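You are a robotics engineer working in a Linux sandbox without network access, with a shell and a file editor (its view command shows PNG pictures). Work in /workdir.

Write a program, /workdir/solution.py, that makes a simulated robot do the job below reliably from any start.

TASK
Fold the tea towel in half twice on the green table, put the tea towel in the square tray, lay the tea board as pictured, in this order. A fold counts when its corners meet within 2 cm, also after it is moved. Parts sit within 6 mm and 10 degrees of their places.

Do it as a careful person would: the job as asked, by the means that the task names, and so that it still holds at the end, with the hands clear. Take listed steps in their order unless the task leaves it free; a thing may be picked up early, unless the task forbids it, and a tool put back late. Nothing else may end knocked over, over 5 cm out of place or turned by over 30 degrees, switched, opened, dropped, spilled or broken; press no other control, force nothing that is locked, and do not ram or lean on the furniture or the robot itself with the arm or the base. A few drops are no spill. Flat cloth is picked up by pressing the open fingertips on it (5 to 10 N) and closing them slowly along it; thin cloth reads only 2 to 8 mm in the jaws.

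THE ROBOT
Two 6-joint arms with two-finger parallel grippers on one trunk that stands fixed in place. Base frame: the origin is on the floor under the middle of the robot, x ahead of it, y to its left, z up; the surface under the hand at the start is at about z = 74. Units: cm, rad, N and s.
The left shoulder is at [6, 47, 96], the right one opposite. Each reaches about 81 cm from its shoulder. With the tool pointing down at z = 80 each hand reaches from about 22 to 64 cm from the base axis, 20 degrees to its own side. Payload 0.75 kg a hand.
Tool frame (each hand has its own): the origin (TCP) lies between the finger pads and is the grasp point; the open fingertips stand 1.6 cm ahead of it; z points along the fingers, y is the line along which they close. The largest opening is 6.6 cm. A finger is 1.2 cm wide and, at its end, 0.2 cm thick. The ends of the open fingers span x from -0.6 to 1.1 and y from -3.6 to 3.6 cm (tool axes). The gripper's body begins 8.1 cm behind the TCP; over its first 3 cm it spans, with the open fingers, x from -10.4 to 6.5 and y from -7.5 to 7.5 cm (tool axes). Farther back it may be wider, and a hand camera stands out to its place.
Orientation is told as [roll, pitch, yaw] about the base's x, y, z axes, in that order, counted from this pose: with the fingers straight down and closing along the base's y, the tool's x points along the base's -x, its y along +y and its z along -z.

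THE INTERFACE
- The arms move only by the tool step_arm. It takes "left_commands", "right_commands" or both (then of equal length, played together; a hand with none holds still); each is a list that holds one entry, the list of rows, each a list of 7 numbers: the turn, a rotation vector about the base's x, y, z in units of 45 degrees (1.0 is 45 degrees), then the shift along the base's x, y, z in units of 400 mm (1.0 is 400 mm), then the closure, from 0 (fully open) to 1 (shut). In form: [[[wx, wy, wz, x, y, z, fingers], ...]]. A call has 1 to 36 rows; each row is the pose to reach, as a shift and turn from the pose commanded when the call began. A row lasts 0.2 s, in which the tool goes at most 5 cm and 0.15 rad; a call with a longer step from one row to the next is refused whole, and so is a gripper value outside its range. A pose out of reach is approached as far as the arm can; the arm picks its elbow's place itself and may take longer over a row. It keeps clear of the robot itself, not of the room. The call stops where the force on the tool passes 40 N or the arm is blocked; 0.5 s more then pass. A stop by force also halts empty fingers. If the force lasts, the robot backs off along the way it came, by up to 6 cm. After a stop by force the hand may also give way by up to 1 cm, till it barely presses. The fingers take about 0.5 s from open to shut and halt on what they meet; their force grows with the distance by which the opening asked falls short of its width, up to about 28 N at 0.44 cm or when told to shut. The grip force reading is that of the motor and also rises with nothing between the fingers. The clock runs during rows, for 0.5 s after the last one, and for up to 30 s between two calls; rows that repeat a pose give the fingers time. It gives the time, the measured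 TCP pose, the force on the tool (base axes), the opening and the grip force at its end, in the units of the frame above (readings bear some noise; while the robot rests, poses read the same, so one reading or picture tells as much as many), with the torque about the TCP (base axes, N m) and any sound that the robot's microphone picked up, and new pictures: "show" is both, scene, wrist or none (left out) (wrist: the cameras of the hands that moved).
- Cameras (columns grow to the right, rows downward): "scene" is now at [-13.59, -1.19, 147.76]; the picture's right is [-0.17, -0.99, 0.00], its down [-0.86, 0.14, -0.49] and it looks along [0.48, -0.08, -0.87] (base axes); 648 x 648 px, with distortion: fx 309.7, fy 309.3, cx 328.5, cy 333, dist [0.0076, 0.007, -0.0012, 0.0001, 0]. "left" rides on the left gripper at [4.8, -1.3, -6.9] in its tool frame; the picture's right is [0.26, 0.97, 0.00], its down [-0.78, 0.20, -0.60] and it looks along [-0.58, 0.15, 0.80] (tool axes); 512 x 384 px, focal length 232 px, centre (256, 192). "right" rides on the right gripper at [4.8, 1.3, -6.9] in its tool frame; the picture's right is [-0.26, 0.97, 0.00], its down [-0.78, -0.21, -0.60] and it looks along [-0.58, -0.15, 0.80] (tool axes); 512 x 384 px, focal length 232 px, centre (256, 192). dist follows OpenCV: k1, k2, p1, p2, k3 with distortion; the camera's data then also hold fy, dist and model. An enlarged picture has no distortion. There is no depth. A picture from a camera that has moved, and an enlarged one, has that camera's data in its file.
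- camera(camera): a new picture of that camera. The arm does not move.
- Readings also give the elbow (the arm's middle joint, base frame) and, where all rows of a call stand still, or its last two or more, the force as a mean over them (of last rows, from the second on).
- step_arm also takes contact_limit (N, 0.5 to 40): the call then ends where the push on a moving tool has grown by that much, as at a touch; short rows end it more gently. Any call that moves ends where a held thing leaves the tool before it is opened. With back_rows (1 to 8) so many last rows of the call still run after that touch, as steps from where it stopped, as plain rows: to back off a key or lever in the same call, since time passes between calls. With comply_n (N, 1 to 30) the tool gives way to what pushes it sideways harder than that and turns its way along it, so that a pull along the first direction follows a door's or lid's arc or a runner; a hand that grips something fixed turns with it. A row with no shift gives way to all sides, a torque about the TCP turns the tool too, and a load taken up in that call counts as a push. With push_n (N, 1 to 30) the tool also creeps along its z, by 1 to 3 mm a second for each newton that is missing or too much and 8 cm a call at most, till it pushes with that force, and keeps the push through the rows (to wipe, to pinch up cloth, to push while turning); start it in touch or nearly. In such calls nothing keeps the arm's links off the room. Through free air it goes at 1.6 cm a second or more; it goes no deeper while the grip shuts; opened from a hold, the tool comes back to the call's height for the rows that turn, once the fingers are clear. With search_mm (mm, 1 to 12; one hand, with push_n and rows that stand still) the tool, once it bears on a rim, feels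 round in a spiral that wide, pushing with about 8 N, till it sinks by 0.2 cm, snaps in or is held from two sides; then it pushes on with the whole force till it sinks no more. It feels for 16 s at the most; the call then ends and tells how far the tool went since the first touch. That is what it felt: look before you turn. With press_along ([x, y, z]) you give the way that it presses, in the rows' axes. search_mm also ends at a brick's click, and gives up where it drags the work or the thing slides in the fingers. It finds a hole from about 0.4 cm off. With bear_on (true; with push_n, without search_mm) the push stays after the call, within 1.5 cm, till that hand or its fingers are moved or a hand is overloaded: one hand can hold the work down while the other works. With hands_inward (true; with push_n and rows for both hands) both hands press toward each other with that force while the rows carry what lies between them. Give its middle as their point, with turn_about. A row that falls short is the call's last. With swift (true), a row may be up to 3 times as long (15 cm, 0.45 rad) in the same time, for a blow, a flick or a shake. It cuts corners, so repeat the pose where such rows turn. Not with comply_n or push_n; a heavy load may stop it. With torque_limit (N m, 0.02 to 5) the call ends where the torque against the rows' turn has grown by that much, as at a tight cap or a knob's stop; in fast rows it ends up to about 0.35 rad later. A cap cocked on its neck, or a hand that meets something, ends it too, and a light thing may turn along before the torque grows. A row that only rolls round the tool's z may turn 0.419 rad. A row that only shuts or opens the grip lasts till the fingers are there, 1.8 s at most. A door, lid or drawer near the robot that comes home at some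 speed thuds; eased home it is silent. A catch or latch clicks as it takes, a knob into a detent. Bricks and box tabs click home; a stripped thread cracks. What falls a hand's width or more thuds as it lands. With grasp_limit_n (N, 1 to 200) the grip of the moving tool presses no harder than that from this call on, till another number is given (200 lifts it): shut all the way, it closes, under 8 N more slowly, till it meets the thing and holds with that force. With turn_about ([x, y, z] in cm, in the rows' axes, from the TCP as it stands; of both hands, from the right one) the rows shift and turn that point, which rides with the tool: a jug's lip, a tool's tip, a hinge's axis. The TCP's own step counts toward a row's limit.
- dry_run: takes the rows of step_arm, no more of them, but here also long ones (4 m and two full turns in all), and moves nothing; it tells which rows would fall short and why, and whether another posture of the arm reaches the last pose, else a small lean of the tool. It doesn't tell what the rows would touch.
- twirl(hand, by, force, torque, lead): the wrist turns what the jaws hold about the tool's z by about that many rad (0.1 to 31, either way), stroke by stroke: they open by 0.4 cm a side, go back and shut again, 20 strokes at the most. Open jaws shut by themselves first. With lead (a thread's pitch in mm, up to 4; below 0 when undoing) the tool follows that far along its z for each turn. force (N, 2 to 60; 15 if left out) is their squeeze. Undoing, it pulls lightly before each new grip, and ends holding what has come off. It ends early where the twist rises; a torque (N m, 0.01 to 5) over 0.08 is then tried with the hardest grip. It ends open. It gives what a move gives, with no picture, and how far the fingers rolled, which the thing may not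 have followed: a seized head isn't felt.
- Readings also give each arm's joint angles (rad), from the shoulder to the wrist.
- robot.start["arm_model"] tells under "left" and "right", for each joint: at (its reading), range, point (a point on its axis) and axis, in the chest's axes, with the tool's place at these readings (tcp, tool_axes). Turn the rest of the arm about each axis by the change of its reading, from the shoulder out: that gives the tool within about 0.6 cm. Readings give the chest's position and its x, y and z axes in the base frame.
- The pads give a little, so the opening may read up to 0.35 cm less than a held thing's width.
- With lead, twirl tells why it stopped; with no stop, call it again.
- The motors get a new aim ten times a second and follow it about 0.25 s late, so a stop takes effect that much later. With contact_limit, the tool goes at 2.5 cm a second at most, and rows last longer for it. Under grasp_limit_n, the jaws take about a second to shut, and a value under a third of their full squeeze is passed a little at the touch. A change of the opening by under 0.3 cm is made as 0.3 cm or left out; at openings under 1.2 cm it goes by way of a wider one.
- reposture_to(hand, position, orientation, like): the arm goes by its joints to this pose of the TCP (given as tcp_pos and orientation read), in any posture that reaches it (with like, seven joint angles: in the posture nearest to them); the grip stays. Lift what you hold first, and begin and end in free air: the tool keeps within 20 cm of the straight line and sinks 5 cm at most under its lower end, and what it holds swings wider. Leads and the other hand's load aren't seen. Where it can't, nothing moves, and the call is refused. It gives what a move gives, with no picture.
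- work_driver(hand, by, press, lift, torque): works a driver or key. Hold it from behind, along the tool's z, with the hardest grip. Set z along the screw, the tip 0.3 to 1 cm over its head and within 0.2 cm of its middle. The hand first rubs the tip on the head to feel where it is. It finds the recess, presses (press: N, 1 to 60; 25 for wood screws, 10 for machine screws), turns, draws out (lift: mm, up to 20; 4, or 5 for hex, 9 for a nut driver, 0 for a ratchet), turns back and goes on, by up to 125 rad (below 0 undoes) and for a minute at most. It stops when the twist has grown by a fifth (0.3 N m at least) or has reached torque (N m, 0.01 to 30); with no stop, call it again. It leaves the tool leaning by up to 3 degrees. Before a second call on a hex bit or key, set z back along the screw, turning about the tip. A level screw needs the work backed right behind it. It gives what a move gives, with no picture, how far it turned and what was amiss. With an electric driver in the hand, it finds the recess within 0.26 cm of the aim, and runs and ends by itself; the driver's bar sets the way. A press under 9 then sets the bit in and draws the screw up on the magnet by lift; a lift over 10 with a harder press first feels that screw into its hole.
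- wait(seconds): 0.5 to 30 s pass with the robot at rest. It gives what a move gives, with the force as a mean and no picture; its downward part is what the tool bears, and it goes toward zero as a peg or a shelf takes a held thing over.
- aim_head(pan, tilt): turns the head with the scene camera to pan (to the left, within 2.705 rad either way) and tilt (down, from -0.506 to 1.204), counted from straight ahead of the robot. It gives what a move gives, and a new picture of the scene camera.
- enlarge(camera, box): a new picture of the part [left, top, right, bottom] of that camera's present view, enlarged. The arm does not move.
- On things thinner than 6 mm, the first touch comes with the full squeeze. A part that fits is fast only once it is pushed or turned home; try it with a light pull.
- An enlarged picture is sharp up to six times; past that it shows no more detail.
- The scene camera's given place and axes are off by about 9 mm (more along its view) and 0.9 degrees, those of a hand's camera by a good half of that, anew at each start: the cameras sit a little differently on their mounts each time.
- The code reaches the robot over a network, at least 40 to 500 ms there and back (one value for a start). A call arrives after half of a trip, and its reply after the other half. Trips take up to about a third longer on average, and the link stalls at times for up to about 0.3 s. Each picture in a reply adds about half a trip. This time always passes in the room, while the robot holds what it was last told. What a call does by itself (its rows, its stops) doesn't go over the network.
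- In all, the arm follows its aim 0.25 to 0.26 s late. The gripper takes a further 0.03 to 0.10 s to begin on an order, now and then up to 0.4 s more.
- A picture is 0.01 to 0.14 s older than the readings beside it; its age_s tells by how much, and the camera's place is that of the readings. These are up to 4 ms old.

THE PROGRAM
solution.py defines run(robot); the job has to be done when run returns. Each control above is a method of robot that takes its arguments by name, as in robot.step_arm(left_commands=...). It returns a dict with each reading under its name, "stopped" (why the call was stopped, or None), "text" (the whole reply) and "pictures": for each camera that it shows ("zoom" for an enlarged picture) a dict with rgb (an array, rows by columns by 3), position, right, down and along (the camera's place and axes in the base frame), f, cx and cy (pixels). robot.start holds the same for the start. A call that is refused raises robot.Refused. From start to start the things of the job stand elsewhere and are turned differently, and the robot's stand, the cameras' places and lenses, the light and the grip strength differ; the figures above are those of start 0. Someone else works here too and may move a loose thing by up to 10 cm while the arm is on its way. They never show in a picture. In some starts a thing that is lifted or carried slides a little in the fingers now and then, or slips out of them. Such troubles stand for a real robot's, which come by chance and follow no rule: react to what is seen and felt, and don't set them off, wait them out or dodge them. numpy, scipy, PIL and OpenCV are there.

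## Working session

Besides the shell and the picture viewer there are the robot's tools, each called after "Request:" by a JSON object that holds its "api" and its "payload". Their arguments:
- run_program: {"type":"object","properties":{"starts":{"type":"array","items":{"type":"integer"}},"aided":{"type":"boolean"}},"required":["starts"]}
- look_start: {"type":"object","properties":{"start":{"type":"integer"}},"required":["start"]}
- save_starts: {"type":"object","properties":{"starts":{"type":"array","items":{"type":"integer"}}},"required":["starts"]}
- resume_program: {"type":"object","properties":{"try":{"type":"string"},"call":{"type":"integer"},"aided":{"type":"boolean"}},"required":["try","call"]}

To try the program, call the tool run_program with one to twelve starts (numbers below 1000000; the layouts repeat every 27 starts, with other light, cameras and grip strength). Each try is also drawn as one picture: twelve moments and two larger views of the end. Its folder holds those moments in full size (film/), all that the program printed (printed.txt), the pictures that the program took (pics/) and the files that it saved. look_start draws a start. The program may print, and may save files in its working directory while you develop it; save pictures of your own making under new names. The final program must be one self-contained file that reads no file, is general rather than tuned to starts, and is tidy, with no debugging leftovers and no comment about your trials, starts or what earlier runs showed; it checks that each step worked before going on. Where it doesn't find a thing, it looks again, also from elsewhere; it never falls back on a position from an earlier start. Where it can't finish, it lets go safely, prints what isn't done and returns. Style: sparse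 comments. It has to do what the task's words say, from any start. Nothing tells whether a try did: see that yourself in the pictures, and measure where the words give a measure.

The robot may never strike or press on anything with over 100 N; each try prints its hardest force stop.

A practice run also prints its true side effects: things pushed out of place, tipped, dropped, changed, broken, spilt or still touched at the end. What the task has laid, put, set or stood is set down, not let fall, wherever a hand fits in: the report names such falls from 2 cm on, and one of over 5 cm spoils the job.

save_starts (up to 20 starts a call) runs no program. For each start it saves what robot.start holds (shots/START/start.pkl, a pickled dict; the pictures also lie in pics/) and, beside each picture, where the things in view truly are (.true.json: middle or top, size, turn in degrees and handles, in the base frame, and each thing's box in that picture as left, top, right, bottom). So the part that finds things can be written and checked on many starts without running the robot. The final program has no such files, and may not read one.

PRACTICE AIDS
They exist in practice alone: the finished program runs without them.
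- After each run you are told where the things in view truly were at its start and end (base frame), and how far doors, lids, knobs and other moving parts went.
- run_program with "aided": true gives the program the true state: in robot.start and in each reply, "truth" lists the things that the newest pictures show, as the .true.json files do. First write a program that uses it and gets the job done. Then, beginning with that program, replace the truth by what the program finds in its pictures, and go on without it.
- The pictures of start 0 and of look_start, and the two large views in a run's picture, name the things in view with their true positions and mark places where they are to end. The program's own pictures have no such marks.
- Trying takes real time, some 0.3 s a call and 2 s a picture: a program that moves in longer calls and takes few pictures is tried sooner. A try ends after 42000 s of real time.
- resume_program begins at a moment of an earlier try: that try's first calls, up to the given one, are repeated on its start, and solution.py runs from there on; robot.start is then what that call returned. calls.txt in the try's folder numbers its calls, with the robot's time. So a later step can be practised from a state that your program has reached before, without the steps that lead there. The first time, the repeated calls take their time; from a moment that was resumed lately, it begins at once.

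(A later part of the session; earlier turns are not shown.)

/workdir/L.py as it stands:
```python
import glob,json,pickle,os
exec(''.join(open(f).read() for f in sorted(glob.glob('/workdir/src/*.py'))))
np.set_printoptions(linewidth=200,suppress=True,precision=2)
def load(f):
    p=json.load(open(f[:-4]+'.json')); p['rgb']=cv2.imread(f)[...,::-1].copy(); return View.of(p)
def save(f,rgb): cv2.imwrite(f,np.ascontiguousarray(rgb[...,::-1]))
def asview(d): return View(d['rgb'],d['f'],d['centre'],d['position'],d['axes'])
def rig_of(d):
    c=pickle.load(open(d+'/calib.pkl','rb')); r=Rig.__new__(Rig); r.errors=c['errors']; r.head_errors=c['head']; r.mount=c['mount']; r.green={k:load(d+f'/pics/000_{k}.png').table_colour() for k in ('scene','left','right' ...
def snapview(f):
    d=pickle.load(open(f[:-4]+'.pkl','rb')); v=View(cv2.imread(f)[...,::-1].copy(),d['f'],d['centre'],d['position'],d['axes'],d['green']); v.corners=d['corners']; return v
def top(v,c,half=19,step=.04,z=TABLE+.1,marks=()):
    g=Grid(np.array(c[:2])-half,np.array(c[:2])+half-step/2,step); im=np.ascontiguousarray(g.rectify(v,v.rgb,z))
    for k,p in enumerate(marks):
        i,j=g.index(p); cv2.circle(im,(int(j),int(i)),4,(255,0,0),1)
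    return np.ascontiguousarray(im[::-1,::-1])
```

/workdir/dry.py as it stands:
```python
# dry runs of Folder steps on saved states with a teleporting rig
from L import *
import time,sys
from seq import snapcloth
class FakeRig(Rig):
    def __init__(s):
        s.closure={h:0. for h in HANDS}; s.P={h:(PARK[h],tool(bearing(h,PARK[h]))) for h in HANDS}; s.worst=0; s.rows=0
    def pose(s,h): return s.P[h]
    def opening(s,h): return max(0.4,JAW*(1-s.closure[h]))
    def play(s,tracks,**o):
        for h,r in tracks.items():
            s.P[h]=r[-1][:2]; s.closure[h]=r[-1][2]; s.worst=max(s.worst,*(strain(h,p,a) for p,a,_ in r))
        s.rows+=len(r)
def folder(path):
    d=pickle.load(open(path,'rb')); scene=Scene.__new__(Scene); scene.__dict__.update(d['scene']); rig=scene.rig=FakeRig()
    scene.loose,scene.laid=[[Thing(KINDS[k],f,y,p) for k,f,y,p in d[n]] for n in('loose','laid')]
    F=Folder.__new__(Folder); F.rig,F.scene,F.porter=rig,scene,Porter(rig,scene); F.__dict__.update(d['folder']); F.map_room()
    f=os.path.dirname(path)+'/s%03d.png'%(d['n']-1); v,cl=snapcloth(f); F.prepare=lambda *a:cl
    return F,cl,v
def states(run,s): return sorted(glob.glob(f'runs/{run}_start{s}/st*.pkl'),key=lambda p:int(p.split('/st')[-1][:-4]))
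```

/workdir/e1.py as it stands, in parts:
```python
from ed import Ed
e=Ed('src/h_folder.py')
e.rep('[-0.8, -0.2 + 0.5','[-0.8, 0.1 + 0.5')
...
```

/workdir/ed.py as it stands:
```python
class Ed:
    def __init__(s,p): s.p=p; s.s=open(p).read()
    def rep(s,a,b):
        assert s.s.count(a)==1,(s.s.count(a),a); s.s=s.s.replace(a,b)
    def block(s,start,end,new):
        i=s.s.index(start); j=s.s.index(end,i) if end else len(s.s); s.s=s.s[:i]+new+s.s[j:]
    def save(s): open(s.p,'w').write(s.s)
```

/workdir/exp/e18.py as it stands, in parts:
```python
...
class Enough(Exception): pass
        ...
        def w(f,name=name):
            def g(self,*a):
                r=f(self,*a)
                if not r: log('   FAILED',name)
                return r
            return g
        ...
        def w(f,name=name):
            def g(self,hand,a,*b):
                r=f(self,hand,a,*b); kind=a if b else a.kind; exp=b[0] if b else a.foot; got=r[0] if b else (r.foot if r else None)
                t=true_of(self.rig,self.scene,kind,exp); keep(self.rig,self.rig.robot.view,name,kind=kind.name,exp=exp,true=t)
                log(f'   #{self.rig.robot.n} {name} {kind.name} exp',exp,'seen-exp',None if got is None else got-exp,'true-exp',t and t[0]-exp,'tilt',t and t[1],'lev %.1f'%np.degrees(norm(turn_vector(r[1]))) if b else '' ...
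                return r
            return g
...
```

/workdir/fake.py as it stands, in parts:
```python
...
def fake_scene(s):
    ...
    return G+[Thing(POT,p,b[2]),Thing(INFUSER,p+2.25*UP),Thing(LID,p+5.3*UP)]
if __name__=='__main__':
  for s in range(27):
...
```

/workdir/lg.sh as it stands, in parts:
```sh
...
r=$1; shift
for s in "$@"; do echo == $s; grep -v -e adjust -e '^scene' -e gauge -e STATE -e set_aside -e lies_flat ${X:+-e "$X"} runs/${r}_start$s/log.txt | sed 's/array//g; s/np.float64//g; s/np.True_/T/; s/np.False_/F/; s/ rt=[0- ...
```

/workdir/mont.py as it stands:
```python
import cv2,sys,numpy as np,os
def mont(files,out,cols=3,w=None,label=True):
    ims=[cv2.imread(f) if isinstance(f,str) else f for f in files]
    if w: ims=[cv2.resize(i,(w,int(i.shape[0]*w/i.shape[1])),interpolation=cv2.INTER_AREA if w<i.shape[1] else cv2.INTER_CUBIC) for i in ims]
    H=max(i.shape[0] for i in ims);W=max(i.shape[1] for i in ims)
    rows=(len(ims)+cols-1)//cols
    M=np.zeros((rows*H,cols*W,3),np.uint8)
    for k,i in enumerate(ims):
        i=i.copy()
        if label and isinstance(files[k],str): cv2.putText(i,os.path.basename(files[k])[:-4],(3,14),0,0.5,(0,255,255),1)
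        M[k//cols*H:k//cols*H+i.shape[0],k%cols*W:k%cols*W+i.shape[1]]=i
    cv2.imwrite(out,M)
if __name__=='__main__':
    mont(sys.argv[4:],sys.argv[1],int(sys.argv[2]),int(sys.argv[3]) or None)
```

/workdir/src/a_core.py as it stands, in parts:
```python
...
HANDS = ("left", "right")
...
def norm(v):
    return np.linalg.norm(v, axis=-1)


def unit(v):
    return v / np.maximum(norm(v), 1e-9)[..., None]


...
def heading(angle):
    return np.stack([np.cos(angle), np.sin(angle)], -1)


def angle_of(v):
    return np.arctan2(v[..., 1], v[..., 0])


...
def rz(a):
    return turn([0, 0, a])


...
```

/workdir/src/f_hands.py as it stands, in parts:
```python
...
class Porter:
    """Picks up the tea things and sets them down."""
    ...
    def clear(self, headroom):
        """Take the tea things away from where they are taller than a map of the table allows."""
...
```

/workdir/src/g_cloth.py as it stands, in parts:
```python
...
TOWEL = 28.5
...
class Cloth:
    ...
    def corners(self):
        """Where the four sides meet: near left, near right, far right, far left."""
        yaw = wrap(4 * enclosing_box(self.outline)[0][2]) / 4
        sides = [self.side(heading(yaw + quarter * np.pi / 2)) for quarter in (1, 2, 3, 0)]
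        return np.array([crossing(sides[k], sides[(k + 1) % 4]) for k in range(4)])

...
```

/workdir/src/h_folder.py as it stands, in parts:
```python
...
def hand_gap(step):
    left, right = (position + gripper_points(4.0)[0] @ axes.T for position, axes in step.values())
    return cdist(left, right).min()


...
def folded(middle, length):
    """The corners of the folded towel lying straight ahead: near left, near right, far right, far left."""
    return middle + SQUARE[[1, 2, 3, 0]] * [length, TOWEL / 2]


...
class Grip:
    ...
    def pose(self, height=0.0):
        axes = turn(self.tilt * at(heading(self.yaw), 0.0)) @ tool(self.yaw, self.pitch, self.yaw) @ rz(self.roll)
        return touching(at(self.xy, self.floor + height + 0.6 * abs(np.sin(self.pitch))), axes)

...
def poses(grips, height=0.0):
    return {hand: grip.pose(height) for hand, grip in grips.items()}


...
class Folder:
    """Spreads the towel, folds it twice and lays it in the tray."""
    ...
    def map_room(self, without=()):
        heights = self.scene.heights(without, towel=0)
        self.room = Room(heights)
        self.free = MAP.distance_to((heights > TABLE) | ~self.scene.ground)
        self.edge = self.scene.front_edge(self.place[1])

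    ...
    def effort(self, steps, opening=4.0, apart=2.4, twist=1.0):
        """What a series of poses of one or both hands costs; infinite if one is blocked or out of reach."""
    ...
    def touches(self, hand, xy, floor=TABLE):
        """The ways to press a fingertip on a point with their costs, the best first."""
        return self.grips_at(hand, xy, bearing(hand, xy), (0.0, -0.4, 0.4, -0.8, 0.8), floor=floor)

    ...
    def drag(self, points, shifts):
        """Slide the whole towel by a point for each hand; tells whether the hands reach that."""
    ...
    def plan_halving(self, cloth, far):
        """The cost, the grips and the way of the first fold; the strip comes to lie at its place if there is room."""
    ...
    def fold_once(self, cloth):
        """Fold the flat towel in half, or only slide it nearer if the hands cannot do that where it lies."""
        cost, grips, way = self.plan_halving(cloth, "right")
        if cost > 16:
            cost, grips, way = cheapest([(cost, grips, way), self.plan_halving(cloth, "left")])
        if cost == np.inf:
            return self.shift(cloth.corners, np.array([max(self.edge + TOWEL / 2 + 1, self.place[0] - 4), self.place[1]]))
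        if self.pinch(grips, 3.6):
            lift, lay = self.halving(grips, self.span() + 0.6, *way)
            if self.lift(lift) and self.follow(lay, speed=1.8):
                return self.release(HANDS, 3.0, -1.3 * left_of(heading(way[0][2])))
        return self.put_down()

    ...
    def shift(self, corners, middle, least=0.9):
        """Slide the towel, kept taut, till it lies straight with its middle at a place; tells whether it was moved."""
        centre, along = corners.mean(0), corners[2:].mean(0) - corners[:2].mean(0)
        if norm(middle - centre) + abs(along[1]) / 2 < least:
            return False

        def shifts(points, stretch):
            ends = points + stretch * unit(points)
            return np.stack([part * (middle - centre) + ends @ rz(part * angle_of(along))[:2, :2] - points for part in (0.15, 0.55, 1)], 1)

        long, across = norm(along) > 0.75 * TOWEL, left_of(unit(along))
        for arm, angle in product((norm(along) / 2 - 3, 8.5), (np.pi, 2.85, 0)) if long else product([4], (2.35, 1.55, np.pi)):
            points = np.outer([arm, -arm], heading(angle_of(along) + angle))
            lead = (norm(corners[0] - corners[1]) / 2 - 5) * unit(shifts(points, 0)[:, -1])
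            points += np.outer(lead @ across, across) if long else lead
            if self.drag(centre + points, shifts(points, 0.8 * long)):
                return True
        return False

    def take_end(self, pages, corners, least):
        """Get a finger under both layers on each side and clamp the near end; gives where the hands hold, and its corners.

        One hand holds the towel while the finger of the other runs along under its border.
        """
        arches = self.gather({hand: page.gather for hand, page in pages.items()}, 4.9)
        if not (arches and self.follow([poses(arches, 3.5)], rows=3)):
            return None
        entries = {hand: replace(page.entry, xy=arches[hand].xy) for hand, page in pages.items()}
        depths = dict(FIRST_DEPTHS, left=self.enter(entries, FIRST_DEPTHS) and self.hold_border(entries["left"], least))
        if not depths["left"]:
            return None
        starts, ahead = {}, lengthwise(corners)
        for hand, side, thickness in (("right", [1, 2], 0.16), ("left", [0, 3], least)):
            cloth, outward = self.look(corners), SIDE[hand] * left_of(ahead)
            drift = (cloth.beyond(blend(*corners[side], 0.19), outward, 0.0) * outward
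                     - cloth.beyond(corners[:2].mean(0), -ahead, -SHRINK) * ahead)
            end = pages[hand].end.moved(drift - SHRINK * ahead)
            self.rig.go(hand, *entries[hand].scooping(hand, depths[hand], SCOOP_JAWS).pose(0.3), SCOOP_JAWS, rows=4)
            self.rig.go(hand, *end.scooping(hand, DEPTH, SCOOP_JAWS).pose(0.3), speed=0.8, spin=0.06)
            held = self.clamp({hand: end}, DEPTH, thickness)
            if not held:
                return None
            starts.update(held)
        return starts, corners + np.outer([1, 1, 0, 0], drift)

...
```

View /workdir/runs/089_start131/film.png

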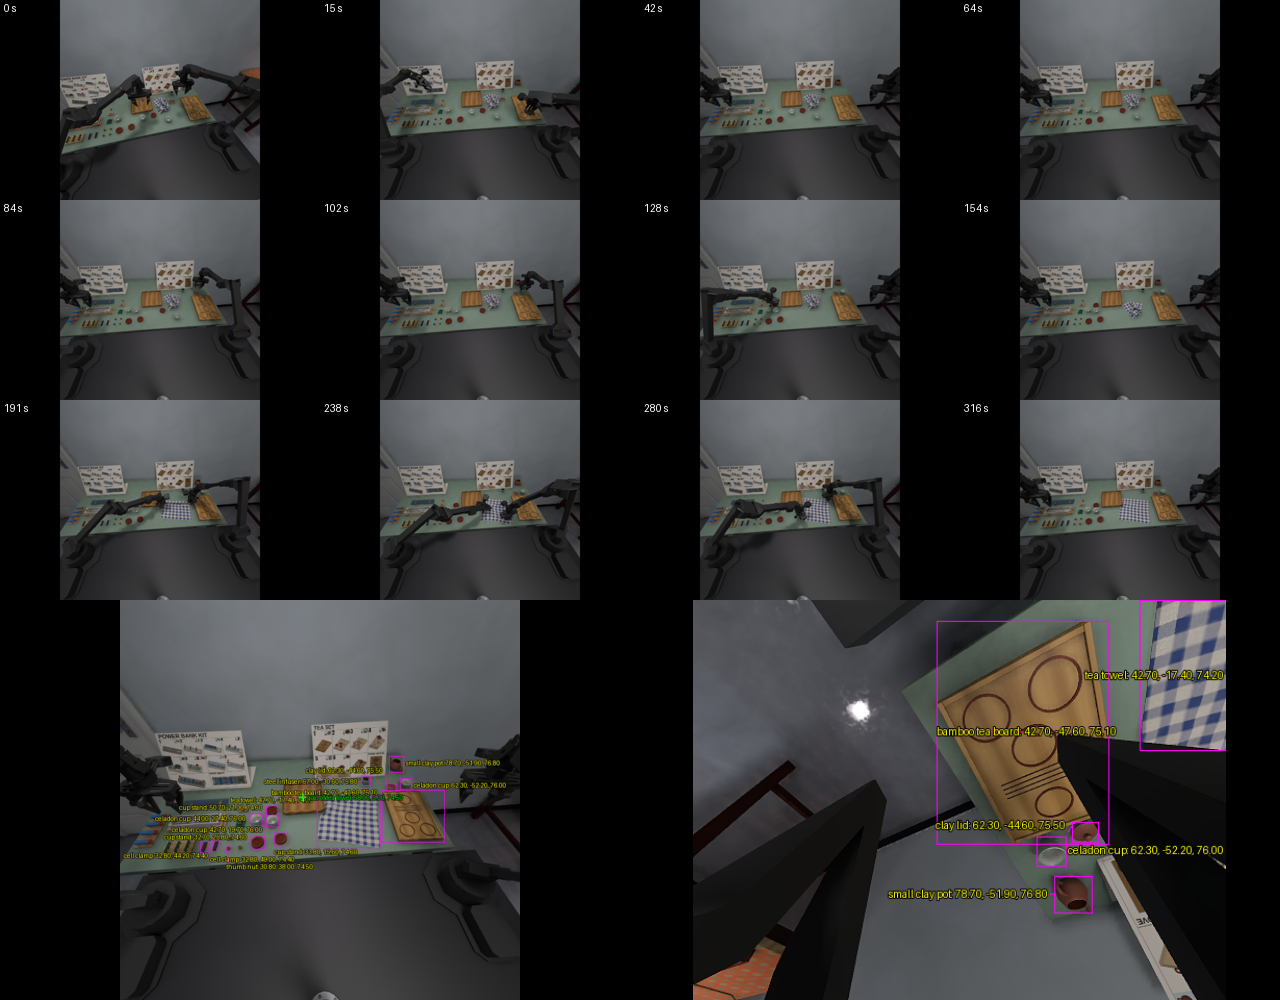

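```bash
cd /workdir && sed 's/np.float64//g' all27c.txt | awk '{print $1, substr($0,index($0,"|"))}' | cut -c1-120; cat > d34.py <<'E'
from fake import *
import sys
class FlatCloth:
    def __init__(s,c): s.c=c
    def middle_line(s): return [s.c+[0,TOWEL/2],s.c-[0,TOWEL/2]],np.array([0,-1.])
def make(s):
    S=fake_scene(s); P=Porter(None,S); S.survey=lambda:None
    def carry(t,p,pl): t.foot=p.foot; return True
    P.carry=carry; F=Folder(None,S,P); P.clear(F.headroom); F.map_room(); return S,P,F
if __name__=='__main__':
  for s in map(int,sys.argv[1:]):
    S,P,F=make(s); print(s,'place',F.place,'strip',F.strip,'square',F.square,'tray',S.tray,'board',S.board,'edge',F.edge)
    c=folded(F.strip+[7.1,0],TOWEL/2); centre=c.mean(0); way=F.square-centre
    for angle in (2.35,1.55,np.pi):
        pts=np.outer([4,-4],heading(angle))+2.1*unit(way)+centre
        R=[[ (cost+F.effort([{h:replace(g,xy=p+way).pose()}],.8),g) for cost,g in F.touches(h,p)[:25]] for h,p in zip(HANDS,pts)]
        R=[[w for w in r if w[0]<np.inf] for r in R]
        print(angle,pts.round(1).tolist(),[len(r) for r in R],[len(F.touches(h,p)) for h,p in zip(HANDS,pts)],'gap',max((hand_gap(poses({'left':a,'right':b})) for _,a in R[0] for _,b in R[1]),default=None))
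    for dy in (0,2,4):
      for dx in (0,-2,-4,-6):
        print('halve',dx,dy,[ (round(h[0],1),h[2] and np.round(h[2][0],2).tolist(), h[1] is not None) for h in (F.plan_halving(FlatCloth(F.place+[dx,dy]),far) for far in ('right','left'))]) if s==23 else 0
E
python d34.py 23 5 1 24
```

```text
0 | there 1.5 shift True [(0.2), (0.6)] sqshift True [(0.6), (0.8)] flat True
1 | there inf shift True [(0.4), (0.4)] sqshift True [(0.7), (0.7)] flat True
2 | there 0.7 shift False ser:r20 sqshift False ser:r20 flat True
3 | there 0.7 shift False cup:l10 sqshift False cup:l10 flat True
4 | there 4.4 shift True [(0.0), (0.8)] sqshift True [(0.7), (0.6)] flat True
5 | there inf shift True [(0.4), (0.4)] sqshift True [(0.8), (0.5)] flat True
6 | there 0.7 shift False cup:l38 sqshift True [(0.7), (0.7)] flat True
7 | there 2.3 shift False cup:l20 sqshift False cup:l20 flat True
8 | there 0.8 shift False cup:l20 sqshift True [(0.7), (0.7)] flat True
9 | there 1.0 shift False cup:l20 sqshift True [(0.8), (0.6)] flat True
10 | there 2.3 shift True [(0.2), (0.6)] sqshift True [(0.6), (0.8)] flat True
11 | there inf shift True [(0.2), (0.5)] sqshift True [(0.7), (0.7)] flat True
12 | there 0.7 shift False cup:l0 sqshift False cup:l0 flat True
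13 | there 1.3 shift False ser:l20 sqshift True [(0.6), (0.8)] flat True
14 | there 0.7 shift False lid:r10 sqshift False lid:r10 flat True
15 | there 0.7 shift False and:l0 sqshift False and:l0 flat True
16 | there inf shift True [(0.2), (0.4)] sqshift True [(0.7), (0.7)] flat True
17 | there 2.6 shift True [(0.4), (0.5)] sqshift True [(0.7), (0.7)] flat True
18 | there inf shift True [(0.4), (0.4)] sqshift False [(0.4), (0.4)] flat True
19 | there 1.4 shift False and:l30 sqshift True [(0.7), (0.6)] flat True
20 | there inf shift True [(0.2), (0.6)] sqshift True [(0.7), (0.7)] flat True
21 | there 0.6 shift False cup:l0 sqshift False cup:l0 flat True
22 | there inf shift True [(0.2), (0.5)] sqshift True [(0.8), (0.6)] flat True
23 23 pl[ 43.6 -20.8] strip[ 39.15 -15.05] turn 4.3 [5. 5. 5. 5.]  sq[-9.  3.] take 0.7/inf p0.75 carry 1.0 [ 0.18 -0.3 
24 | there inf shift True [(0.4), (0.4)] sqshift False [(0.4), (0.4)] flat True
25 | there 1.4 shift False cup:l10 sqshift True [(0.7), (0.6)] flat True
26 | there 0.7 shift False cup:l10 sqshift False cup:l10 flat True
23 place [ 43.6 -20.8] strip [ 39.15 -15.05] square [ 37.27 -12.05] tray [58.    5.    0.02] board [ 42.7  -47.6   -1.61] edge 24.39999999999997
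2.35 [[41.4, -11.5], [47.1, -17.2]] [5, 24] [9, 36] gap 1.940767113697753
1.55 [[44.3, -10.4], [44.2, -18.4]] [6, 25] [7, 37] gap 2.4188654134095553
3.141592653589793 [[40.3, -14.4], [48.3, -14.4]] [3, 23] [6, 32] gap 1.8682242789666275
halve 0 0 [(inf, None, False), (inf, None, False)]
halve -2 0 [(np.float64(8.3), [45.15, -21.05, -0.5], True), (inf, None, False)]
halve -4 0 [(np.float64(8.2), [45.15, -21.05, -0.5], True), (inf, None, False)]
halve -6 0 [(np.float64(8.1), [45.15, -21.05, -0.5], True), (inf, None, False)]
halve 0 2 [(inf, None, False), (inf, None, False)]
halve -2 2 [(np.float64(8.2), [45.15, -21.05, -0.5], True), (inf, None, False)]
halve -4 2 [(np.float64(8.1), [45.15, -21.05, -0.5], True), (inf, None, False)]
halve -6 2 [(np.float64(8.0), [45.15, -21.05, -0.5], True), (inf, None, False)]
halve 0 4 [(inf, None, False), (inf, None, False)]
halve -2 4 [(np.float64(8.1), [45.15, -21.05, -0.5], True), (inf, None, False)]
halve -4 4 [(np.float64(8.0), [45.15, -21.05, -0.5], True), (inf, None, False)]
halve -6 4 [(np.float64(8.0), [45.15, -21.05, -0.5], True), (inf, None, False)]
5 place [ 43.6 -15.6] strip [40.4  -9.85] square [38.52 -9.85] tray [59.4 11.7 -0.1] board [ 42.8  -43.1   -1.61] edge 24.39999999999997
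2.35 [[42.6, -7.0], [48.2, -12.7]] [15, 23] [19, 32] gap 3.053835660338055
1.55 [[45.5, -5.9], [45.3, -13.8]] [15, 24] [16, 34] gap 2.7855243369553637
3.141592653589793 [[41.4, -9.8], [49.4, -9.8]] [9, 24] [15, 30] gap 1.5385192679546098
1 place [ 44.  -12.8] strip [40.4  -7.05] square [ 38.52 -10.05] tray [55.4  16.    1.59] board [ 43.8  -43.5   -1.55] edge 24.39999999999997
2.35 [[42.7, -4.9], [48.3, -10.6]] [17, 23] [21, 30] gap 2.693098326278981
1.55 [[45.6, -3.7], [45.4, -11.7]] [15, 23] [15, 32] gap 1.412476770516873
3.141592653589793 [[41.5, -7.7], [49.5, -7.7]] [15, 22] [21, 30] gap 1.4806915370983234
24 place [ 44.  -15.2] strip [41.65 -9.45] square [39.77 -9.45] tray [58.   12.2   0.03] board [ 44.6  -42.     1.55] edge 24.39999999999997
2.35 [[43.8, -6.6], [49.5, -12.3]] [15, 23] [18, 32] gap 3.0743467232011974
1.55 [[46.7, -5.5], [46.6, -13.4]] [11, 23] [12, 34] gap 1.4369167163623713
3.141592653589793 [[42.6, -9.4], [50.6, -9.4]] [8, 22] [12, 30] gap 1.5002567537205556
```

```bash
cd /workdir && cat d33.py; python - <<'E'
from ed import Ed
e=Ed('src/h_folder.py')
e.block("        long, across = norm(along) > 0.75 * TOWEL","    def take_end",'''        long, size = norm(along) > 0.75 * TOWEL, norm(np.array([along, corners[0] - corners[1]])) / 2
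        holds = product((size[0] - 3, 8.5), (np.pi, 2.85, 0, 2.35, 1.55)) if long else product((4, 5.3), (2.35, 1.55, np.pi))
        for share, (arm, angle) in product((1, 0), holds):
            chord = heading(angle_of(along) + angle)
            points = np.outer([arm, -arm], chord)
            lead = share * (size[1] - 5) * unit(shifts(points, 0)[:, -1])
            points += lead - long * np.outer(lead @ chord, chord)
            if np.all(np.abs(points @ rz(angle_of(along))[:2, :2]) < size - 1.2) and self.drag(centre + points, shifts(points, 0.8 * long)):
                return True
        return False

''')
e.rep("max(self.edge + TOWEL / 2 + 1, self.place[0] - 4)","max(self.edge + TOWEL / 2 + 2, self.place[0] - 4)")
e.save()
E
sed -i 's/for far in (.right.,)\]/for far in ("right",)] if s!=23 else [F.plan_halving(FlatCloth(F.place-[3,0]),"right")]/' all27.py; time python all27.py > all27d.txt; sed 's/np.float64//g; s/array//g' all27d.txt | sed -E 's/ \[[0-9. inf]*\]  sq/ sq/; s/moves.*\|/|/' | cut -c1-260
```

```text
from dry import *
from d26 import cloth_of
for run,s,n,goal in (('088',113,186,'strip'),('088',109,173,'strip'),('088',112,205,'strip'),('088',119,320,'place'),('088',119,346,'place'),('083',55,558,'place'),('083',71,180,'place'),('083',77,225,'place'),('088',111,245,'square')):
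    d=f'runs/{run}_start{s}'; P=pickle.load(open(f'{d}/st{n}.pkl','rb')); scene=Scene.__new__(Scene); scene.__dict__.update(P['scene']); rig=scene.rig=FakeRig()
    scene.loose,scene.laid=[[Thing(KINDS[k],f,y,p) for k,f,y,p in P[m]] for m in('loose','laid')]
    F=Folder.__new__(Folder); F.rig,F.scene=rig,scene; F.__dict__.update(P['folder']); F.map_room()
    v,cl=cloth_of(d+'/s%03d.png'%(n-1)); c=cl.corners; al=lengthwise(c)
    F.slide=lambda g,sh: print('   ',[(h,np.round([(x.xy-c.mean(0))@al,(x.xy-c.mean(0))@left_of(al)],1).tolist(),round(float(x.pitch),2),np.round(sh[h],1).tolist()) for h,x in g.items()])
    t0=time.time(); print(s,n,'slant %.2f'%angle_of(al),'off',np.round(getattr(F,goal)-c.mean(0),1),'free %.1f'%F.free[MAP.index(cl.outline)].min()); print('   ',F.shift(c,getattr(F,goal)+([-3,0] if goal=='square' else 0),3.0 if goal=='place' else .9),round(time.time()-t0,1))
 0 pl[44.  -4.4] strip[41.65  0.1 ] turn 0.6 sq[-3. -3.] take 0.8/5.9 p0.65 carry 0.0 [ 0.06  0.   18.  ] halve 4.1 (([ 0. , -1.5,  0. ]), (0.15, 0.6)) | there 1.5 shift True [(0.2), (0.6)] sqshift True [(0.6), (0.8)] flat True
 1 pl[ 44.  -12.8] strip[40.4  -7.05] turn 2.3 sq[-9. -3.] take 0.7/inf p0.7 carry 0.1 [ 0.06  0.   18.  ] halve 6.2 (([ 3.  , -3.  , -0.25]), (0.15, 0.2)) | there inf shift True [(0.4), (0.4)] sqshift True [(0.7), (0.7)] flat True
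 2 pl[43.6  0. ] strip[41.65 -0.5 ] turn 0.7 sq[-3. -3.] take 0.6/1.1 p0.75 carry 0.1 [ 0.18  0.   18.  ] halve 2.8 (([0., 0., 0.]), (0.15, 0.6)) | there 0.7 shift False ser:r20 sqshift True [(0.6), (0.8)] flat True
 3 pl[44.  0.] strip[41.65 -0.5 ] turn 0.7 sq[-3.  0.] take 0.7/1.0 p0.75 carry 0.8 [ 0.66 -0.3  18.  ] halve 2.8 (([0., 0., 0.]), (0.15, 0.6)) | there 0.7 shift False cup:l10 sqshift True [(0.6), (0.8)] flat True
 4 pl[44.   7.6] strip[40.2  4.6] turn 1.2 sq[-3. -3.] take 0.8/1.9 p0.75 carry 0.0 [ 0.06  0.   18.  ] halve 6.0 (([ 0., -3.,  0.]), (0.15, 0.2)) | there 4.4 shift True [(0.0), (0.8)] sqshift True [(0.7), (0.6)] flat True
 5 pl[ 43.6 -15.6] strip[40.4  -9.85] turn 2.8 sq[-9.  0.] take 0.7/inf p0.7 carry 0.4 [ 0.3  0.  18. ] halve 6.2 (([ 3.  , -1.5 , -0.25]), (0.15, 0.2)) | there inf shift True [(0.4), (0.4)] sqshift True [(0.7), (0.4)] flat True
 6 pl[44.  -4.8] strip[40.2 -2.8] turn 0.7 sq[-3. -3.] take 0.7/1.0 p0.7 carry 0.2 [ 0.18  0.   18.  ] halve 4.0 (([0., 0., 0.]), (0.15, 0.2)) | there 0.7 shift False cup:l38 sqshift True [(0.7), (0.7)] flat True
 7 pl[48.4 -0.4] strip[41.45 -0.9 ] turn 2.3 sq[-3.  0.] take 0.9/1.2 p0.65 carry 0.0 [ 0.06  0.   18.  ] halve 3.4 (([0., 0., 0.]), (0.15, 0.2)) | there 2.3 shift False cup:l20 sqshift True [(0.7), (0.7)] flat True
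 8 pl[44.  -6.4] strip[41.65 -3.15] turn 0.8 sq[-6.  0.] take 0.7/4.3 p0.7 carry 0.0 [ 0.06  0.   18.  ] halve 4.2 (([0., 0., 0.]), (0.15, 0.2)) | there 0.8 shift False cup:l20 sqshift True [(0.6), (0.8)] flat True
 9 pl[44. -4.] strip[41.65 -5.75] turn 1.0 sq[-3.  0.] take 0.8/1.8 p0.7 carry 0.2 [ 0.06  0.   18.  ] halve 3.6 (([0., 0., 0.]), (0.15, 0.2)) | there 1.0 shift False cup:l20 sqshift True [(0.8), (0.6)] flat True
10 pl[43.6 -4. ] strip[41.65 -0.75] turn 1.5 sq[-3. -3.] take 0.8/3.4 p0.65 carry 0.1 [ 0.06  0.   18.  ] halve 3.9 (([ 0. , -1.5,  0. ]), (0.15, 0.6)) | there 2.3 shift True [(0.2), (0.6)] sqshift True [(0.6), (0.8)] flat True
11 pl[44.  -8.4] strip[40.4 -3.9] turn 0.7 sq[-3. -3.] take 0.8/4.0 p0.7 carry 0.2 [ 0.06  0.   18.  ] halve 5.6 (([ 6. , -3. , -0.5]), (0.15, 0.6)) | there inf shift True [(0.2), (0.5)] sqshift True [(0.7), (0.7)] flat True
12 pl[44.  -0.8] strip[41.65 -2.55] turn 0.7 sq[-3.  0.] take 0.6/1.1 p0.75 carry 0.1 [ 0.18  0.   18.  ] halve 2.4 (([0., 0., 0.]), (0.15, 0.6)) | there 0.7 shift False cup:l0 sqshift True [(0.6), (0.8)] flat True
13 pl[43.6 -1.2] strip[41.65  0.8 ] turn 1.3 sq[-3. -3.] take 0.7/1.4 p0.7 carry 0.1 [ 0.18  0.   18.  ] halve 2.9 (([0., 0., 0.]), (0.15, 0.6)) | there 1.3 shift False ser:l20 sqshift True [(0.6), (0.8)] flat True
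14 pl[43.6  0. ] strip[41.65 -0.5 ] turn 0.7 sq[-3. -3.] take 0.6/1.0 p0.75 carry 0.1 [ 0.06  0.   18.  ] halve 2.8 (([0., 0., 0.]), (0.15, 0.6)) | there 0.7 shift False lid:r10 sqshift True [(0.6), (0.8)] flat True
15 pl[44.  0.] strip[41.65 -0.5 ] turn 0.7 sq[-3.  0.] take 0.7/1.0 p0.75 carry 0.0 [ 0.06  0.   18.  ] halve 2.8 (([0., 0., 0.]), (0.15, 0.6)) | there 0.7 shift False and:l0 sqshift True [(0.6), (0.8)] flat True
16 pl[44.  -9.6] strip[40.4 -5.1] turn 0.9 sq[-6. -3.] take 0.7/2.3 p0.7 carry 0.1 [ 0.06  0.   18.  ] halve 5.5 (([ 6. , -1.5, -0.5]), (0.15, 0.6)) | there inf shift True [(0.2), (0.4)] sqshift True [(0.8), (0.6)] flat True
17 pl[43.6 -6.4] strip[41.65 -3.15] turn 0.8 sq[-6. -3.] take 0.7/4.3 p0.7 carry 0.1 [ 0.18  0.   18.  ] halve 5.0 (([ 1.5, -1.5,  0. ]), (0.15, 0.6)) | there 2.6 shift True [(0.4), (0.5)] sqshift True [(0.8), (0.6)] flat True
18 pl[ 43.6 -14.4] strip[40.4  -8.65] turn 2.7 sq[-9.  0.] take 0.7/inf p0.7 carry 0.2 [ 0.06  0.   18.  ] halve 6.2 (([ 3.  , -1.5 , -0.25]), (0.15, 0.2)) | there inf shift True [(0.4), (0.4)] sqshift True [(0.7), (0.4)] flat True
19 pl[44.  -7.6] strip[41.65 -8.1 ] turn 1.4 sq[-6.  0.] take 0.6/2.7 p0.75 carry 0.3 [-0.06  0.   18.  ] halve 4.8 (([0., 0., 0.]), (0.15, 0.2)) | there 1.4 shift False and:l30 sqshift True [(0.8), (0.5)] flat True
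20 pl[48.4 -7.6] strip[45.2  -1.85] turn 1.1 sq[-9.  0.] take 0.7/inf p0.7 carry 0.3 [ 0.3  0.  18. ] halve 5.1 (([ 1.5, -1.5, -0.5]), (0.15, 0.6)) | there inf shift True [(0.2), (0.6)] sqshift True [(0.7), (0.8)] flat True
21 pl[44.  -3.6] strip[41.65 -0.35] turn 0.6 sq[-3.  0.] take 0.7/1.1 p0.75 carry 0.1 [ 0.18  0.   18.  ] halve 2.7 (([0., 0., 0.]), (0.15, 0.6)) | there 0.6 shift False cup:l0 sqshift True [(0.6), (0.8)] flat True
22 pl[ 44.  -11.2] strip[41.65 -5.45] turn 1.0 sq[-3.  0.] take 0.8/1.8 p0.7 carry 1.3 [ 0.42  0.   18.  ] halve 5.4 (([ 4.5,  0. , -0.5]), (0.15, 0.6)) | there inf shift True [(0.2), (0.5)] sqshift True [(0.8), (0.6)] flat True
23 pl[ 43.6 -20.8] strip[ 39.15 -15.05] turn 4.3 sq[-9.  3.] take 0.7/inf p0.75 carry 0.5 [ 0.3  0.  18. ] halve 8.3 (([ 6. , -6. , -0.5]), (0.0, 0.2)) | there inf shift True [(0.7), (0.2)] sqshift True [(0.6), (-0.2)] flat True
24 pl[ 44.  -15.2] strip[41.65 -9.45] turn 2.9 sq[-9.  0.] take 0.7/inf p0.7 carry 0.2 [ 0.18  0.   18.  ] halve 6.6 (([ 3. , -4.5, -0.5]), (0.15, 0.2)) | there inf shift True [(0.4), (0.4)] sqshift True [(0.7), (0.4)] flat True
25 pl[44.  -6.4] strip[41.65 -8.15] turn 1.4 sq[-6.  0.] take 0.6/2.7 p0.75 carry 0.3 [-0.06  0.   18.  ] halve 4.9 (([0., 0., 0.]), (0.15, 0.2)) | there 1.4 shift False cup:l10 sqshift True [(0.8), (0.5)] flat True
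26 pl[43.6  0. ] strip[41.65 -0.5 ] turn 0.7 sq[-3.  0.] take 0.7/1.0 p0.75 carry 0.1 [ 0.18  0.   18.  ] halve 2.8 (([0., 0., 0.]), (0.15, 0.6)) | there 0.7 shift False cup:l10 sqshift True [(0.6), (0.8)] flat True
real	2m55.850s
user	5m42.204s
sys	0m0.688s
```

```bash
cd /workdir && sed -i "s/for run,s,n,goal in (/for run,s,n,goal in (('089',131,209,'place'),('089',131,170,'place'),/; s/(\[-3,0\] if goal=='square' else 0)/([-3,0] if goal=='square' or n==209 else 0)/" d33.py && python d33.py 2>&1 | cut -c1-220; for s in 124 125 128 129; do echo == $s; grep -E "slide|plan |shift|smooth|rub|comb|swivel|lies_flat|>>>|area|stopped|spread_by|put_down|fetch" runs/089_start$s/log.txt | sed -E 's/rt=[0-9]+//; s/slide \[.*/slide/; s/\{.*\}//' | cut -c1-60 | grep -v "^   slide\|lies_flat  1...  *-> False" | tr '\n' ';' | sed 's/  */ /g; s/#[0-9]*-//g' | cut -c1-1900; echo; done
```

```text
131 209 slant -0.24 off [ 0.2 -3.3] free 0.0
    [('left', [-6.6, 10.9], 0.38, [[-1.1, 0.1], [-3.4, -1.7], [-6.0, -3.8]]), ('right', [1.3, -10.8], 0.0, [[-0.1, -1.3], [-0.1, -2.7], [-0.2, -4.0]])]
    True 0.1
131 170 slant -0.20 off [ 0.2 -2.8] free 0.0
    [('left', [-3.4, 10.7], 0.52, [[-0.4, 0.3], [-1.3, -1.0], [-2.2, -2.5]]), ('right', [6.8, -10.8], 0.0, [[0.7, -1.0], [1.8, -1.7], [2.9, -2.4]])]
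    True 0.1
113 186 slant -0.50 off [-3.   1.8] free 5.2
    [('left', [-11.4, -1.6], 0.38, [[-1.5, -0.3], [-3.2, -2.0], [-4.5, -4.0]]), ('right', [11.4, 1.3], 0.21, [[0.6, 0.8], [-0.1, 4.0], [-1.5, 7.5]])]
    True 0.0
109 173 slant -0.23 off [-5.9  3.4] free 5.3
    [('left', [-11.4, -0.2], 0.38, [[-1.7, 0.3], [-4.2, 0.6], [-6.9, 0.9]]), ('right', [11.4, 1.2], 0.38, [[-0.0, 0.8], [-2.3, 3.3], [-5.0, 6.1]])]
    True 0.0
112 205 slant -0.02 off [-0.5  4.9] free 2.4
    [('left', [-11.5, 2.1], 0.21, [[-0.9, 0.9], [-1.1, 2.7], [-1.4, 4.8]]), ('right', [11.5, 2.1], 0.73, [[0.7, 0.9], [0.5, 2.9], [0.2, 5.2]])]
    True 0.0
119 320 slant 0.38 off [-3.7  0.7] free 0.4
    [('left', [-10.9, 8.0], 0.21, [[-1.1, 1.1], [-1.7, 3.4], [-2.1, 5.8]]), ('right', [10.9, -4.0], 0.52, [[0.2, -0.6], [-1.4, -2.2], [-3.6, -4.0]])]
    True 0.0
119 346 slant 0.53 off [-5.3  1.6] free 0.4
    [('left', [-10.7, 7.8], 0.38, [[-1.4, 1.4], [-2.7, 4.9], [-3.5, 8.5]]), ('right', [10.7, -2.0], 0.73, [[0.2, -0.4], [-1.5, -2.2], [-4.1, -4.3]])]
    True 0.0
55 558 slant 0.52 off [-6.4  0.4] free 0.0
    [('left', [-9.0, 8.1], 0.52, [[-1.5, 1.2], [-3.0, 3.8], [-4.1, 6.5]]), ('right', [9.0, -1.3], 0.52, [[0.0, -0.4], [-2.1, -2.2], [-5.1, -4.3]])]
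    True 0.0
71 180 slant 0.14 off [-1.9  2.3] free 0.0
    [('left', [-10.3, 8.5], 0.38, [[-0.8, 1.0], [-1.1, 2.6], [-1.4, 4.3]]), ('right', [10.3, 5.0], 0.63, [[0.5, 0.6], [0.1, 0.9], [-0.3, 1.2]])]
    True 0.0
77 225 slant 0.32 off [-4.  1.] free 0.0
    [('left', [-10.0, 8.6], 0.63, [[-1.1, 1.1], [-1.8, 3.0], [-2.4, 5.1]]), ('right', [10.0, -2.1], 0.21, [[0.2, -0.3], [-1.3, -1.3], [-3.3, -2.3]])]
    True 0.0
111 245 slant -0.01 off [-0.1  0.2] free 12.9
    [('left', [-5.0, 3.0], 0.63, [[-0.5, 0.0], [-1.7, 0.1], [-3.2, 0.2]]), ('right', [0.6, -2.7], 0.84, [[-0.5, 0.0], [-1.7, 0.1], [-3.1, 0.2]])]
    True 0.2
== 124
 area 0.36;118 t=180.4 fetch -> True; area 0.38; plan 24.1 (1, np.False_); area 0.85;155 t=245.5 smooth -> True; area 0.91;168 t=265.1 smooth -> True; area 0.93;174 t=269.3 smooth ): np.float64(4.016337991241013), ;174 t=269.3 rub 3 -> False;181 t=287.6 swivel 1 -> True; area 0.93; area 0.78;207 t=328.5 comb -> True; area 0.97;230 t=355.1 smooth -> False; plan 39.8 (1, np.True_); area 0.80;255 t=411.6 smooth -> True; area 0.80;268 t=430.7 smooth -> True; area 0.83;281 t=448.0 smooth ): np.float64(5.04676170047447), f; area 0.83;294 t=465.3 smooth ): np.float64(5.04676170047447), f; area 0.82;334 t=519.1 smooth ): np.float64(5.04676170047447), f;341 t=534.6 rub 0 -> True; area 0.80;347 t=538.9 smooth ): np.float64(5.04676170047447), f; area 0.77;367 t=574.9 comb -> True; area 0.82;380 t=595.5 smooth -> True; area 0.81;>>> enough;

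== 125
 area 0.31;97 t=150.9 fetch -> True; area 0.35; plan 22.1 (1, np.False_); area 0.87;136 t=220.0 shift [[ 30.1 4.61]; area 0.96;149 t=239.2 smooth -> True; area 0.98;155 t=243.1 smooth ): np.float64(2.416250205493952 ->;162 t=256.9 rub 3 -> True; area 0.96;175 t=273.9 smooth ): np.float64(2.416250205493952 ->; area 0.97;181 t=277.9 smooth ): np.float64(2.416250205493952 ->;188 t=294.8 swivel 1 -> True; area 0.92; area 0.77;214 t=331.0 comb -> True; area 0.97;220 t=334.9 smooth -> False; plan 39.9 (-1, np.True_); area 0.79;245 t=387.3 smooth -> True; area 0.81;258 t=403.4 smooth -> True; area 0.79;271 t=422.1 smooth ): np.float64(6.7353915349722655),; area 0.79;277 t=426.0 smooth ): np.float64(6.7353915349722655),;284 t=440.4 rub 3 -> True; area 0.78; plan 31.6 (1, np.True_); area 0.85;315 t=501.3 smooth -> True; area 0.97;321 t=505.3 smooth -> False;328 t=520.1 rub 3 -> True; area 0.94;341 t=536.5 smooth -> True; area 0.95;347 t=540.5 smooth ): np.float64(5.784016925079193), ;354 t=557.2 swivel 1 -> True; area 0.93; area 0.77;396 t=615.8 comb -> True; area 0.98;402 t=619.8 lies_flat 1.18 -> True;402 t=619.8 lies_flat 1.53 -> True;>>> flat after 21 t 619.8; area 0.99; area 0.51;>>> fold1 stage 1 1.4 T-A [-0.6 1.2] U-B [-0.4 0.5];>>> enough;

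== 128
 area 0.34;99 t=161.4 fetch -> True; area 0.34; plan 19.6 (1, np.False_); area 0.74; plan 29.9 (-1, np.False_); area 0.80;162 t=285.7 shift [[ 31.86 7.13]; area 0.95;175 t=303.4 smooth -> True; area 0.95;188 t=322.4 smooth ): np.float64(2.421279677313507 ->; area 0.95;194 t=326.8 smooth ): np.float64(2.421279677313507 ->;201 t=341.7 rub 0 -> True; area 0.94;207 t=345.9 smooth ): np.float64(2.421279677313507 ->;214 t=361.9 rub 2 -> True; area 0.93;220 t=366.2 smooth ): np.float64(2.421279677313507 ->; area 0.92;240 t=401.3 comb -> True; area 0.96;246 t=405.6 smooth -> False; plan 39.9 (1, np.False_); area 0.79;272 t=465.8 smooth -> True; area 0.79;285 t=486.3 smooth -> True; area 0.79;291 t=490.6 smooth ): np.float64(6.329734437337507), ;298 t=506.8 rub 0 -> True; area 0.76; plan 33.5 (-1, np.True_); area 0.88;>>> enough;

== 129
 area 0.40;100 t=166.2 fetch -> True; area 0.43; plan 26.3 (1, np.False_); area 0.83;137 t=236.8 smooth -> True; area 0.92;150 t=259.0 smooth -> True; area 0.96;163 t=279.7 smooth ): np.float64(4.922432777202946), ; area 0.97;169 t=284.6 smooth ): np.float64(1.5314873161837923),;176 t=300.1 rub 3 -> True; area 0.97;182 t=305.1 smooth ): np.float64(1.5314873161837923),;189 t=323.3 swivel 1 -> True; area 0.95; area 0.72;215 t=365.6 comb -> True; area 0.98;237 t=393.3 smooth -> False; plan 39.9 (1, np.True_); area 0.77;262 t=452.9 smooth -> True; area 0.76; plan 34.2 (-1, np.True_); area 0.84;298 t=523.0 smooth -> True; area 0.87;311 t=541.6 smooth -> True; area 0.86;324 t=562.8 smooth ): np.float64(5.854854170332615), ; area 0.88;337 t=584.4 shift [[ 29.07 4.55]; area 0.86;350 t=605.5 smooth ): np.float64(5.854854170332615), ; area 0.85;363 t=626.7 smooth ): np.float64(4.170128246178098), ; area 0.87;376 t=648.5 smooth ): np.float64(4.170128246178098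), ; area 0.87;>>> enough;
```

```bash
cd /workdir && cat spv.py; W=160 C=12 python spv.py 089 124 125 128 129
```

```text
# spv.py RUN start[:from[:to]]... : every survey picture with what was done next
from L import *
import sys,re
from mont import mont
run=sys.argv[1]; ims=[]; W=int(os.environ.get('W',195)); H=float(os.environ.get('H',23)); C=int(os.environ.get('C',8))
for a in sys.argv[2:]:
    s,lo,hi=(a.split(':')+['0','9999'])[:3] if a.count(':')!=1 else a.split(':')+['9999']
    d=f'runs/{run}_start{s}'; L=open(d+'/log.txt').read().split('\n')
    snaps=[(i,int(l[1:].split()[0])) for i,l in enumerate(L) if re.match(r'#\d+ t=\S+ rt=\d+ SNAP \[',l)]
    for (i,n),(j,_) in zip(snaps,snaps[1:]+[(len(L),0)]):
        if not int(lo)<=n<=int(hi): continue
        T='\n'.join(L[i:j]); acts=[]
        for key,tag in ((' fetch  -> True','fetch'),(' unpinch ','two'),(' spread_by_one','one'),(' retrieve ','retr'),(' put_down','PUT'),('pinch False','MISS'),(' swivel .*True','swiv'),(' comb .*True','comb'),(' rub .*True','rub'),(' smooth .*True','sm'),(' fold_once','F1'),(' take_end','F2'),(' to_tray','tray')):
            if re.search(key,T): acts.append(tag)
        if 'slide' in T and not acts: acts.append('slide')
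        if 'sm' in acts: acts[acts.index('sm')]='sm'+''.join(re.findall(r"\('(l|r)",T.split('slide')[1].split('\n')[0]))
        f=d+'/s%03d.png'%n; v=snapview(f); c=pickle.load(open(f[:-4]+'.pkl','rb'))['middle']
        im=cv2.resize(top(v,c,H,H/W,marks=v.corners),(W,W),interpolation=cv2.INTER_AREA); cv2.putText(im,f'{s}:{n} %.0f,%.0f'%tuple(c[:2]),(3,13),0,.42,(255,255,0),1); cv2.putText(im,' '.join(acts),(3,W-5),0,.45,(255,255,0),1); ims.append(im[...,::-1].copy())
    if os.environ.get('ROW'):
        while len(ims)%C: ims.append(0*ims[0])
mont(ims,'pics/a.png',C)
```

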